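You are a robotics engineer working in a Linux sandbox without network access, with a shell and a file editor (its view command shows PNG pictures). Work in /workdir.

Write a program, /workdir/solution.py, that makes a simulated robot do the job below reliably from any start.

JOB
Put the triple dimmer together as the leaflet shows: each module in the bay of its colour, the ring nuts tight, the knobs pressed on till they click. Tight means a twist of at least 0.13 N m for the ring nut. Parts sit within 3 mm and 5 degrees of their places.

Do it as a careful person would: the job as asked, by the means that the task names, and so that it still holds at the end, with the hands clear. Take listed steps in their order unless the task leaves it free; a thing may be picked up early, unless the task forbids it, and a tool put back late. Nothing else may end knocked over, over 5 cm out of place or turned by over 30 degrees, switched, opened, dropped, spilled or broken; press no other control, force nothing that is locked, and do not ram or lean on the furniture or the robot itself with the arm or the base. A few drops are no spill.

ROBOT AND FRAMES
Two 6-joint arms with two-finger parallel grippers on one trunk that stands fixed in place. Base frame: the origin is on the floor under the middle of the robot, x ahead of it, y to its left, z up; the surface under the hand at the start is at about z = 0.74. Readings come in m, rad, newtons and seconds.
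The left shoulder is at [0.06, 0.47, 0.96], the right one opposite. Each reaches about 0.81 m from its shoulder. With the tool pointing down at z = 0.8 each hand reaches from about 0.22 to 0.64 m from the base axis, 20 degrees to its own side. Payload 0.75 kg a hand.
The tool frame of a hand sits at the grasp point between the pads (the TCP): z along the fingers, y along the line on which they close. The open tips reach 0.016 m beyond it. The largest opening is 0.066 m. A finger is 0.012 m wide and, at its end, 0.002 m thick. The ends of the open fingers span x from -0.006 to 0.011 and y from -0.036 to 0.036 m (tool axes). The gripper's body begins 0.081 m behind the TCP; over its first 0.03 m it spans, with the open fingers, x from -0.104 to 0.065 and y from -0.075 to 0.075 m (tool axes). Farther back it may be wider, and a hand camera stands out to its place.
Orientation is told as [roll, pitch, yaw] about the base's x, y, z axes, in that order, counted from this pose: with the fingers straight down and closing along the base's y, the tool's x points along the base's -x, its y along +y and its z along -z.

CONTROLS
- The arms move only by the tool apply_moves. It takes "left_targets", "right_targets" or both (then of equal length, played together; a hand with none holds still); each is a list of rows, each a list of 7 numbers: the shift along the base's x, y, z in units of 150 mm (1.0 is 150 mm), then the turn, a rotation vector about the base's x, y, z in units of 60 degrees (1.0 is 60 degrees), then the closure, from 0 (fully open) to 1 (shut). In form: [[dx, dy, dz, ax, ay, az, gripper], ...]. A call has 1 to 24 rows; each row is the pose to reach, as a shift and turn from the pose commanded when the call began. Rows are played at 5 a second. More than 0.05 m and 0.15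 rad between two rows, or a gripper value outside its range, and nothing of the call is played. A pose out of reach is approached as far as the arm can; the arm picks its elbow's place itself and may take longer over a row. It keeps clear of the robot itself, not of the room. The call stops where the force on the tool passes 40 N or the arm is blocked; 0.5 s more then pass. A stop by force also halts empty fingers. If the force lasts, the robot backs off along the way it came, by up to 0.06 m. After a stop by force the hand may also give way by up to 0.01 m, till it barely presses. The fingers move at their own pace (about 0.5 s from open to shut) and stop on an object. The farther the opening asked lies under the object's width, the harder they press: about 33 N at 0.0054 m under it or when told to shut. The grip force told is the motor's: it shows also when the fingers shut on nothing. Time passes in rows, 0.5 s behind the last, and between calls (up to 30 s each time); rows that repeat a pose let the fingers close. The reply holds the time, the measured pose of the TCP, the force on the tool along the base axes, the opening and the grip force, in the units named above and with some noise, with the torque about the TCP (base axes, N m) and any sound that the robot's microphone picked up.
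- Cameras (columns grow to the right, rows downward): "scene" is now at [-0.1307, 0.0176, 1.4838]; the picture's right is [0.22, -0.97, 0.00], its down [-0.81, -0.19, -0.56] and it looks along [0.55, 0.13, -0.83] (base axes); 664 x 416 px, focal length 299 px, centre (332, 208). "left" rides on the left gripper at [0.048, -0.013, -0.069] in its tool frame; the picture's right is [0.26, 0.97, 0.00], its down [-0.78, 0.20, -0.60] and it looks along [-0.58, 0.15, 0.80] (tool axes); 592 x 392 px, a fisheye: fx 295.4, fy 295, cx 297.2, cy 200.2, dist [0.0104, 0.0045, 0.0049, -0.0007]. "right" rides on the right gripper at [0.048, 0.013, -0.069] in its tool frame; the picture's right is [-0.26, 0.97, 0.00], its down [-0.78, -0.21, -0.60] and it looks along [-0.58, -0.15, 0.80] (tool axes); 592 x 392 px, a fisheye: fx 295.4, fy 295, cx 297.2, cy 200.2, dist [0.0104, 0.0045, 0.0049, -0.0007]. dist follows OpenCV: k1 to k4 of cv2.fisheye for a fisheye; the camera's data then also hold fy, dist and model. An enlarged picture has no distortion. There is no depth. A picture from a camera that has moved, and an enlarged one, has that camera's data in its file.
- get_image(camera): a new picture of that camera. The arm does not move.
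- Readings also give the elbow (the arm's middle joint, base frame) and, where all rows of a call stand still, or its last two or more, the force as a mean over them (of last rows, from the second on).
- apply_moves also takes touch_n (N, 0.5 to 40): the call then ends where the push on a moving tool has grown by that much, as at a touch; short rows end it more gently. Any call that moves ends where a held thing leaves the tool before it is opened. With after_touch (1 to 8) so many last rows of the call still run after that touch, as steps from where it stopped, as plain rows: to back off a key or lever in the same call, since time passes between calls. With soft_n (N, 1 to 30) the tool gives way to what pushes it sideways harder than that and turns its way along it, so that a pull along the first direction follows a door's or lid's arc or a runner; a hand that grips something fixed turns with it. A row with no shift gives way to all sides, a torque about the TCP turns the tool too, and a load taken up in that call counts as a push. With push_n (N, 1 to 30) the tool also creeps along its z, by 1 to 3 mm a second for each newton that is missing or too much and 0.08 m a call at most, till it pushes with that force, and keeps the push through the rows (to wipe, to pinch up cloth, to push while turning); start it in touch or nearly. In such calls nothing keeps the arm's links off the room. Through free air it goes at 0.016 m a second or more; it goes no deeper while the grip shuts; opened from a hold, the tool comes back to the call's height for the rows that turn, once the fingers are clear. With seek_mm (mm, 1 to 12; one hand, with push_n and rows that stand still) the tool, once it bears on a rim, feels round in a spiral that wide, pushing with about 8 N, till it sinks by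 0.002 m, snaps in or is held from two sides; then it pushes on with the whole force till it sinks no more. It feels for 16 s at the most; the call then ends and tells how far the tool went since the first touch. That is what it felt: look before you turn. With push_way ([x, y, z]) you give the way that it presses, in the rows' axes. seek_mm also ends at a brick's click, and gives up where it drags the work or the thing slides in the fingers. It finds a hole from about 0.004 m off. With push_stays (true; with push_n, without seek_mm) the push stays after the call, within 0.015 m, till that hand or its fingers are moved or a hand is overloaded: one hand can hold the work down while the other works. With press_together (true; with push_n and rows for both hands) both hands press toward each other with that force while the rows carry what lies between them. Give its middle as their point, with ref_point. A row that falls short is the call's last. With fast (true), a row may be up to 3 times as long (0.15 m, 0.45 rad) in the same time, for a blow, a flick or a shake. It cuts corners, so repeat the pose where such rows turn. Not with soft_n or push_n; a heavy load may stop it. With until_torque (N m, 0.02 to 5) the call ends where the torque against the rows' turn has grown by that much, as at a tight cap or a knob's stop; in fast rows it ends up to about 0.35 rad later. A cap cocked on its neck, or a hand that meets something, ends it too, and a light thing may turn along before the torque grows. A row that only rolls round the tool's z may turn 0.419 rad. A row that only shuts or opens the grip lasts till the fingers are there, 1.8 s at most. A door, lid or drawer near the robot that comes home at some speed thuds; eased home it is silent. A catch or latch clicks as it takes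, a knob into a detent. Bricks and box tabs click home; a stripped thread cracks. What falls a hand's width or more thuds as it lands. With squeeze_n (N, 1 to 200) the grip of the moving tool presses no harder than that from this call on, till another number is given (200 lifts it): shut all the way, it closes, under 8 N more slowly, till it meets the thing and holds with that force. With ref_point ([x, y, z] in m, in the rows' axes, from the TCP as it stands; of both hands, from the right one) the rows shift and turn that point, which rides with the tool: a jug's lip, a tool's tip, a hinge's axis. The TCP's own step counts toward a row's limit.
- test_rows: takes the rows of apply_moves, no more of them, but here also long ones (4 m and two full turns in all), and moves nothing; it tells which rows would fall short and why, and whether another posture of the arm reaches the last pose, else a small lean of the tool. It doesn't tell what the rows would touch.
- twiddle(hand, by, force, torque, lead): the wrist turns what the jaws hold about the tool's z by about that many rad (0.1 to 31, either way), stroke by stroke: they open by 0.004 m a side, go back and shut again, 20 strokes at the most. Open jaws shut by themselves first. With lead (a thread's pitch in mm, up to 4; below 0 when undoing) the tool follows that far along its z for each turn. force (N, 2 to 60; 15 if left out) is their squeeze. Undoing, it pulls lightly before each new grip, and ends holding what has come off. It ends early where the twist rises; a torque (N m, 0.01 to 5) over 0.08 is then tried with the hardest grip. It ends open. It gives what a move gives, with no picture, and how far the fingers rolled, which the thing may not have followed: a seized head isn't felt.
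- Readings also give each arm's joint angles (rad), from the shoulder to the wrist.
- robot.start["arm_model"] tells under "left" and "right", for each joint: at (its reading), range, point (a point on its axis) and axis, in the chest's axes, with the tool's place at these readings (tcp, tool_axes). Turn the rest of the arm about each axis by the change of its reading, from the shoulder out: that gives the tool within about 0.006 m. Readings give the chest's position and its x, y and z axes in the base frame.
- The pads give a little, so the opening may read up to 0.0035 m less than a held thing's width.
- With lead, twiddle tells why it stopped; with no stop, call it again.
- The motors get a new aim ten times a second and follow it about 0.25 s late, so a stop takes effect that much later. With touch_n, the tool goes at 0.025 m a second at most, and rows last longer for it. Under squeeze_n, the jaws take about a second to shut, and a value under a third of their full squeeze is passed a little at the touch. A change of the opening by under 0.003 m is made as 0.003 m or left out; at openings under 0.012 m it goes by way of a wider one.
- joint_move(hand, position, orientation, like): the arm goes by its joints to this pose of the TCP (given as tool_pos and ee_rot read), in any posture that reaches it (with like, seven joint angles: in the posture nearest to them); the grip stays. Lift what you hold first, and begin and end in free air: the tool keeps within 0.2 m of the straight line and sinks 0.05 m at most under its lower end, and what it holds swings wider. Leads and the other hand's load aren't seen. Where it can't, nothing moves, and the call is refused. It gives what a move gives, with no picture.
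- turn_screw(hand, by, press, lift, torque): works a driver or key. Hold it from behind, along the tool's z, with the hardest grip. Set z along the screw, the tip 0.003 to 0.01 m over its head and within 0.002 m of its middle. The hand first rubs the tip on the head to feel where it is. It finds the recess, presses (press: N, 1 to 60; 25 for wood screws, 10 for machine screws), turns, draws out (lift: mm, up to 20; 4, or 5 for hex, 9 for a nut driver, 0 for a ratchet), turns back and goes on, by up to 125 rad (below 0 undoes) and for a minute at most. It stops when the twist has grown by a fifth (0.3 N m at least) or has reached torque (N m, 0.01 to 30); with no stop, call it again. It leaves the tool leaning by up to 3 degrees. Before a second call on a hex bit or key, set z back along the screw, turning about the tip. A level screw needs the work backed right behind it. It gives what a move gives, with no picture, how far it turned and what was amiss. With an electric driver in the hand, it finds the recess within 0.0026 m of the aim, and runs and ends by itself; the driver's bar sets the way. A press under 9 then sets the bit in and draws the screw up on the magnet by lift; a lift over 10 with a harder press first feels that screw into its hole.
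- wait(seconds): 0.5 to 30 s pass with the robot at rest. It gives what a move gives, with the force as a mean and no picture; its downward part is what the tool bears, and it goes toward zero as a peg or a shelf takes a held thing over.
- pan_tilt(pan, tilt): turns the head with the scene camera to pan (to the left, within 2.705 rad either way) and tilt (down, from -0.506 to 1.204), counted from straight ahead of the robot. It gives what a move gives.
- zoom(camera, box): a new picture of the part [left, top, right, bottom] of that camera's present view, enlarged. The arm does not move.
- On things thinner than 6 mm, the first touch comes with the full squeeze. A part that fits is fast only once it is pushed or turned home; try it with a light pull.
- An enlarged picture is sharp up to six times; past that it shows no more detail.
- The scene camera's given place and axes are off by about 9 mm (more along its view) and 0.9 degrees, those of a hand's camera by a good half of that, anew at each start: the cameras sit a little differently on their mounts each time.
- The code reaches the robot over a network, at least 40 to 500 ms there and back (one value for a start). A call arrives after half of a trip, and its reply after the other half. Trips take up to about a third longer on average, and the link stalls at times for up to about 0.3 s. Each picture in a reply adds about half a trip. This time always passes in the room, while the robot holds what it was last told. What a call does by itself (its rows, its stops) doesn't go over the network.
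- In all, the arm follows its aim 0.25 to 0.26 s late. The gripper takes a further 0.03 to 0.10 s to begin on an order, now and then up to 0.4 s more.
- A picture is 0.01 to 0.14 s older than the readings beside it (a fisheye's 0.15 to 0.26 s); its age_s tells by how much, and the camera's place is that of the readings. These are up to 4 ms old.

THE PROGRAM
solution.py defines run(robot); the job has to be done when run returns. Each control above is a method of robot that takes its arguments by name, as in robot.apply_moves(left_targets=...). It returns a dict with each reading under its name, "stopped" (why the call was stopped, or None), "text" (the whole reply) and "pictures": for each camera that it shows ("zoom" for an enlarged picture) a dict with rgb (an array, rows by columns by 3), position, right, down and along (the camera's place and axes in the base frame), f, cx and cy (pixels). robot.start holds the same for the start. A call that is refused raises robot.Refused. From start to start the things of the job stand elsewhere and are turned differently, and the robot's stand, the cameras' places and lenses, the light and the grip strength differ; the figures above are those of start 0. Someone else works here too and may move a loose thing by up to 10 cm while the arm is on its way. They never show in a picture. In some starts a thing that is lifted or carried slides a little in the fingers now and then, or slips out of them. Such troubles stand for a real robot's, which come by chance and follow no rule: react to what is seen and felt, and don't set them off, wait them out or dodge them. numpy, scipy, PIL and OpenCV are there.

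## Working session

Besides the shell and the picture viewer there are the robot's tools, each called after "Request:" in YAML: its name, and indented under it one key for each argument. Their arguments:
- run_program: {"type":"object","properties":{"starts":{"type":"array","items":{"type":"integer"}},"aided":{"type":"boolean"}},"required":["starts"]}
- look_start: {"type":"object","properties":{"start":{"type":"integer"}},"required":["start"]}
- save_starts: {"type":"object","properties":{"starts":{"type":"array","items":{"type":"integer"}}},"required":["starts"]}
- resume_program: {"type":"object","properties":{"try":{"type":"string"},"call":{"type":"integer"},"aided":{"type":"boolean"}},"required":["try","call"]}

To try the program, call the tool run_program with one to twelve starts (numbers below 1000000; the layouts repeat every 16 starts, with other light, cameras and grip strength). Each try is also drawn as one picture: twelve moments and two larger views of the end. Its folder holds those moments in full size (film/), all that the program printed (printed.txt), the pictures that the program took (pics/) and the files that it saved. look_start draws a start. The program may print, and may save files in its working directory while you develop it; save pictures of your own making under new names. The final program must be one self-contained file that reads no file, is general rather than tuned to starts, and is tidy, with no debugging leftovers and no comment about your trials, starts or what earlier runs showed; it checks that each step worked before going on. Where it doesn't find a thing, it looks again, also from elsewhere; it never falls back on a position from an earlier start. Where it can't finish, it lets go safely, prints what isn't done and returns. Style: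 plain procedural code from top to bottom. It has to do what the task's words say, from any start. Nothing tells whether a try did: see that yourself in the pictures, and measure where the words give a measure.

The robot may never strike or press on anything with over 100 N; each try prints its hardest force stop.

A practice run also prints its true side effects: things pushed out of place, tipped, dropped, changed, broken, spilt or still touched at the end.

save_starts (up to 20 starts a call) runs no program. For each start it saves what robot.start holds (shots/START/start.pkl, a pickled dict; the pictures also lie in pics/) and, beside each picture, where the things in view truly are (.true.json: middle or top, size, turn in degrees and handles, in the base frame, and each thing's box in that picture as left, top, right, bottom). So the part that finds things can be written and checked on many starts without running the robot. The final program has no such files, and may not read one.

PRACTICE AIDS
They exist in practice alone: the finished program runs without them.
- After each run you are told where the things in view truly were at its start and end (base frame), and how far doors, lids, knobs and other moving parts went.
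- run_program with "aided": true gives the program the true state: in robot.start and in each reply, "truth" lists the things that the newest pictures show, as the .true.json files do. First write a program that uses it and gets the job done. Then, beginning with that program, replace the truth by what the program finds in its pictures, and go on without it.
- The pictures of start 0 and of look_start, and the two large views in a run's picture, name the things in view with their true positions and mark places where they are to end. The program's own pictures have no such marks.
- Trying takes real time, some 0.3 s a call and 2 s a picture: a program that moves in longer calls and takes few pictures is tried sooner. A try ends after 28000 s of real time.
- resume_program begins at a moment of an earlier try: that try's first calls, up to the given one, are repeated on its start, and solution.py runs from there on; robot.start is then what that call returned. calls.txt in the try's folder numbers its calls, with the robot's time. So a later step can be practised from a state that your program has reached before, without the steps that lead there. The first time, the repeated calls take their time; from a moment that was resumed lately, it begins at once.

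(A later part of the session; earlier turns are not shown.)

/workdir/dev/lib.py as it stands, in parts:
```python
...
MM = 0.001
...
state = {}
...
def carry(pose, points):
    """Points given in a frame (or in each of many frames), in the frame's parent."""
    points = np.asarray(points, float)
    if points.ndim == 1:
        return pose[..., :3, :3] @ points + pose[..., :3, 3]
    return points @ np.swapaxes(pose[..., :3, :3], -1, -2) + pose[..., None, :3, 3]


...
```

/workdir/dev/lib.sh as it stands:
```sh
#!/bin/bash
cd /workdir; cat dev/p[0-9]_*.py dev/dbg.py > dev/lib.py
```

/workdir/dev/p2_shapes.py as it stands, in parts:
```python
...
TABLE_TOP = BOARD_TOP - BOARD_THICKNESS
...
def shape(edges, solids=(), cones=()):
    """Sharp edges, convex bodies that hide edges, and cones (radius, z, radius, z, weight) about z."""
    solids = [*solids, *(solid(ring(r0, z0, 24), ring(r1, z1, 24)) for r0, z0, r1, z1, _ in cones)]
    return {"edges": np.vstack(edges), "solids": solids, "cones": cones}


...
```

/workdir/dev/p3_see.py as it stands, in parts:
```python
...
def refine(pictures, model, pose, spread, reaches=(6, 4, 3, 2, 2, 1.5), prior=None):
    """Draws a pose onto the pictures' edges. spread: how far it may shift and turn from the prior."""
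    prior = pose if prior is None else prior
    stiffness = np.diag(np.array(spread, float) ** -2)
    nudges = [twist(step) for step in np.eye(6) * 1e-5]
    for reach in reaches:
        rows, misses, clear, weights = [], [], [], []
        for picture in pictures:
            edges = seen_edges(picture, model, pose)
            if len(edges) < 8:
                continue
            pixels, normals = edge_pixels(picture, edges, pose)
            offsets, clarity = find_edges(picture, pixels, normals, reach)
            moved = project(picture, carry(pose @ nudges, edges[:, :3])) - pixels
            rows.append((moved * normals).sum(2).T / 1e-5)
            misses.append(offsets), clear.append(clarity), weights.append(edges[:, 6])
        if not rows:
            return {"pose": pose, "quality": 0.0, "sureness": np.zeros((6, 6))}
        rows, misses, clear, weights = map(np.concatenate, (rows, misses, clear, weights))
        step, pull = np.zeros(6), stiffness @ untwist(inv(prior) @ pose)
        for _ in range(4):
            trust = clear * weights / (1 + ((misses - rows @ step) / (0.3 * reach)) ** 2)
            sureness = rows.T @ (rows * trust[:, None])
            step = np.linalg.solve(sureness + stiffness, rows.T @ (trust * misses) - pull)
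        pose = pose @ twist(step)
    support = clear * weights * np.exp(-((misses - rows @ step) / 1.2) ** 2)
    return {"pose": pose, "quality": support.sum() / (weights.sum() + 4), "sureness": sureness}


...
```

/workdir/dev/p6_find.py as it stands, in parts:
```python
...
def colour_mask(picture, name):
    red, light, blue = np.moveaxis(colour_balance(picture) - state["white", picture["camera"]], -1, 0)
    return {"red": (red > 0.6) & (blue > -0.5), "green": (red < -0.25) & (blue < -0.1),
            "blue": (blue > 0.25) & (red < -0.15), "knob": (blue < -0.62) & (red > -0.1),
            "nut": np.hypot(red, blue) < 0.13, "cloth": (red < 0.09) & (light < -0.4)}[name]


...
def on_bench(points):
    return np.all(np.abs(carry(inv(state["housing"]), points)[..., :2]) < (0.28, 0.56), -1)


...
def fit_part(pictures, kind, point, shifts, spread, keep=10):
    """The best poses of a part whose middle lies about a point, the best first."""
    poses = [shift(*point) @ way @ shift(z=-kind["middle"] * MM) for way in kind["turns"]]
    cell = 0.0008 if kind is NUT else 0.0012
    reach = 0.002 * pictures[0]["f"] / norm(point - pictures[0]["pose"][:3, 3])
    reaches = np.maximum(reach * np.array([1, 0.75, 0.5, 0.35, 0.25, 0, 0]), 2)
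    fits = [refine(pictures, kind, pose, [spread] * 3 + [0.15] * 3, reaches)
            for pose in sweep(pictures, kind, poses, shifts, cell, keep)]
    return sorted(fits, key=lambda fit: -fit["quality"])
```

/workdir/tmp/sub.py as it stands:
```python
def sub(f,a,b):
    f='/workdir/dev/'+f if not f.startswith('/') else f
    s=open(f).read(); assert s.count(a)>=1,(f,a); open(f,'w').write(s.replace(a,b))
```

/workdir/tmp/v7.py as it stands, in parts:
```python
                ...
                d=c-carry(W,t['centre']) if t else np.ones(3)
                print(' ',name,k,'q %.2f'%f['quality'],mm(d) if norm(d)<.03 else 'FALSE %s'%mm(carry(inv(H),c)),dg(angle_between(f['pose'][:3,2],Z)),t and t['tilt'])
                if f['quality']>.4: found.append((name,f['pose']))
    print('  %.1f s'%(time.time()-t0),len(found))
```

View /workdir/tmp/m.png

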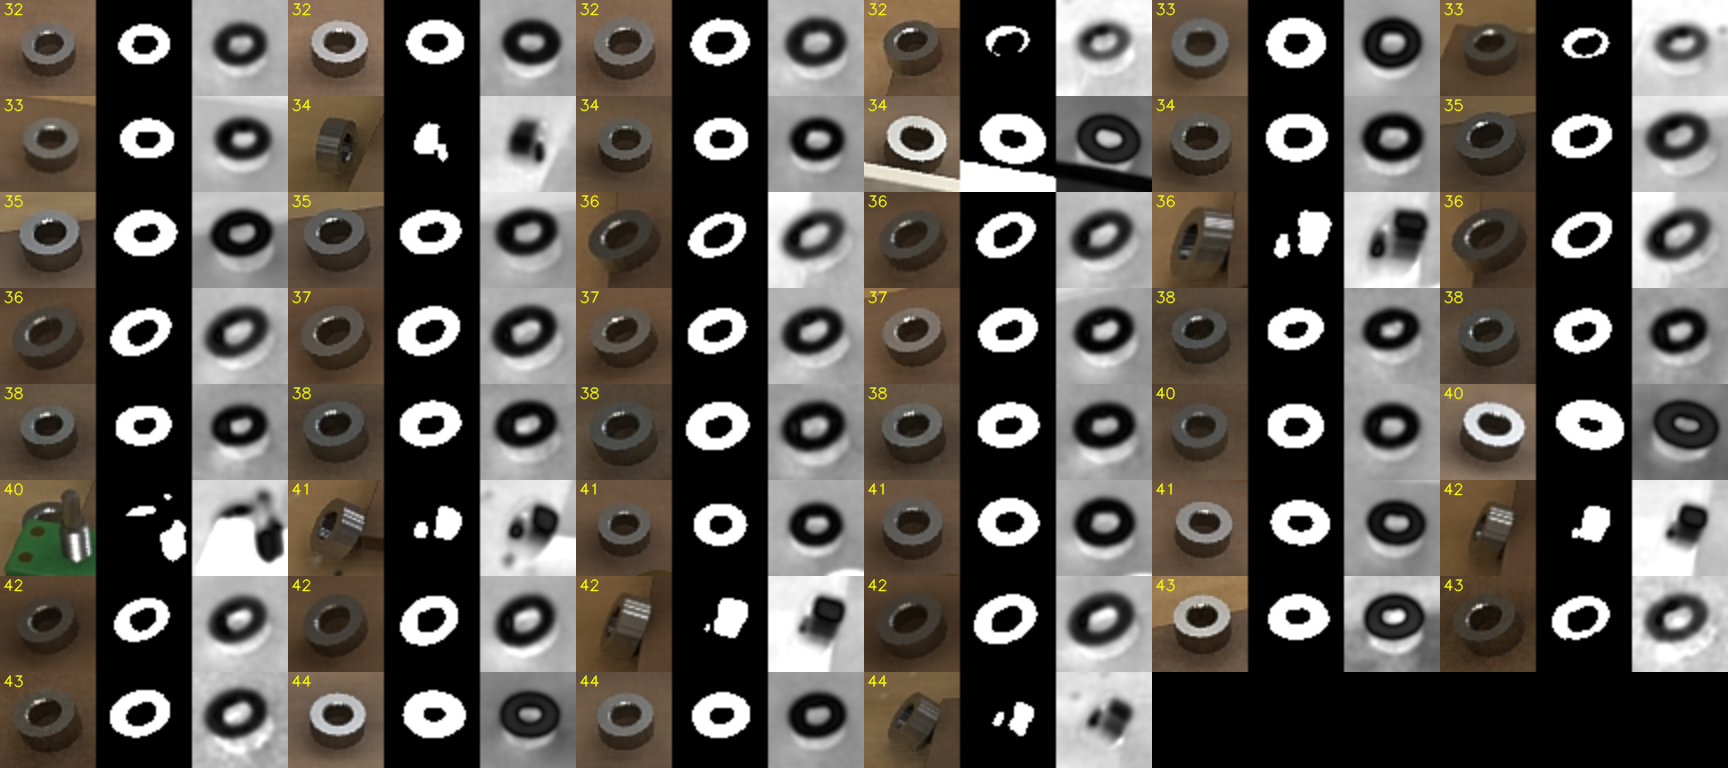

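```bash
cd /workdir; python3 - <<'EOF'
import sys; sys.path.insert(0,'tmp')
from sub import sub
sub('p6_find.py','''    return {"red": (red > 0.6)''','''    if name == "nut":
        tint = np.hypot(red, blue)
        size = int(6 * MM * picture["f"] / (picture["pose"][2, 3] - TABLE_TOP)) * 2 + 1
        around = cv2.medianBlur((tint[::4, ::4] * 255).clip(0, 100).astype(np.uint8), size)
        return tint < 0.65 * cv2.resize(around, tint.shape[::-1]) / 255 - 0.03
    return {"red": (red > 0.6)''')
sub('p6_find.py','''            "nut": np.hypot(red, blue) < 0.13, "cloth"''','''            "cloth"''')
sub('p6_find.py','''    return np.all(np.abs(carry(inv(state["housing"]), points)[..., :2]) < (0.28, 0.56), -1)''','''    return np.all(np.abs(carry(inv(state["housing"]), points)[..., :2] - (0.04, 0.05)) < (0.265, 0.5), -1)''')
sub('p6_find.py','''key=lambda fit: -fit["quality"])''','''key=lambda fit: -fit["merit"])''')
sub('p3_see.py','''            return {"pose": pose, "quality": 0.0, "sureness": np.zeros((6, 6))}''','''            return {"pose": pose, "quality": 0.0, "merit": -np.inf}''')
sub('p3_see.py','''    return {"pose": pose, "quality": support.sum() / (weights.sum() + 4), "sureness": sureness}''','''    return {"pose": pose, "quality": support.sum() / (weights.sum() + 4), "sureness": sureness,
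            "merit": support.sum() - 0.4 * weights.sum()}''')
EOF
sed -i "s/print(' ',name,k,/if norm(d)>.006 or f['quality']<.72 or abs(dg(angle_between(f['pose'][:3,2],Z))-t['tilt'])>10: print(' ',name,k,/; s/if f\['quality'\]>.4: found/if f['quality']>.5: found/" tmp/v7.py
dev/lib.sh; python3 tmp/v7.py 32 33 34 35 36 37 > tmp/o1.txt & python3 tmp/v7.py 38 40 41 42 43 44 > tmp/o2.txt; wait; cat tmp/o1.txt tmp/o2.txt | cut -c1-60
```

```text
--- 32 
  green 1 q 0.80 [ 3.9  2.9 -4.6] 19.0 18
  nut 1 q 0.64 FALSE [-32.9 425.7  -1.4] 52.4 0
  4.6 s 10
--- 33 
  blue 3 q 0.69 [ 6.8  1.8 -7. ] 20.5 23
  knob 0 q 0.90 [-4.   1.2  6.9] 1.7 0
  nut 1 q 0.64 FALSE [-32.4 425.   -1. ] 53.8 0
  nut 1 q 0.72 FALSE [-63.5 448.9  -3.7] 49.2 0
  4.9 s 11
--- 34 
  knob 1 q 0.73 [ 6.   3.6 -9.5] 0.5 0
  nut 1 q 0.67 FALSE [-50.3 444.1 -10.4] 46.8 90
  nut 1 q 0.67 [ 3.   2.4 -4.8] 89.5 90
  nut 1 q 0.77 FALSE [ 20.2 435.4 -10.1] 64.3 90
  5.0 s 11
--- 35 
  3.3 s 9
--- 36 
  knob 1 q 0.70 [-0.9  0.4  1.6] 1.5 0
  nut 1 q 0.65 [-0.1 -0.8 -7.5] 66.4 42
  3.2 s 9
--- 37 
  3.1 s 9
--- 38 
  nut 0 q 0.53 FALSE [  27.1 -214.5    9.2] 55.4 0
  nut 0 q 0.56 FALSE [  30.  -313.1    9. ] 68.1 0
  nut 1 q 0.57 FALSE [-33.7 432.1  -5.8] 35.5 0
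  nut 1 q 0.62 FALSE [ 78.8 460.   -9.7] 72.2 0
  nut 1 q 0.70 FALSE [ 21.5 434.6  -8.9] 60.0 0
  nut 2 q 0.56 FALSE [ 116.7 -314.7    5.7] 67.9 0
  7.1 s 15
--- 40 
  nut 1 q 0.68 FALSE [-50.1 442.7  -9.5] 45.7 0
  nut 1 q 0.72 FALSE [ 31.6 434.1  -0.7] 78.6 0
  5.4 s 10
--- 41 
  nut 1 q 0.66 [ 2.   2.3 -4. ] 44.6 44
  nut 1 q 0.61 FALSE [-30.6 425.1  -1.7] 55.3 44
  nut 1 q 0.70 FALSE [-62.2 448.6  -2.6] 51.8 44
  3.7 s 10
--- 42 
  nut 1 q 0.61 FALSE [-33.1 425.3  -1.3] 52.9 51
  nut 1 q 0.62 FALSE [ 80.8 461.5 -11.5] 73.8 51
  nut 1 q 0.74 [ 2.4  0.4 -6.8] 66.6 51
  3.6 s 11
--- 43 
  red 1 q 0.89 [10.7 -1.6 -8.6] 87.4 0
  green 3 q 0.81 [ 9.8  4.9 -9.5] 23.9 23
  3.2 s 9
--- 44 
  nut 1 q 0.62 FALSE [-37.6 431.5  -2.9] 47.2 42
  nut 1 q 0.72 FALSE [ 26.1 433.7  -5.8] 73.6 42
  nut 3 q 0.65 [ 3.6  1.5 -3.1] 43.4 42
  3.5 s 11
```

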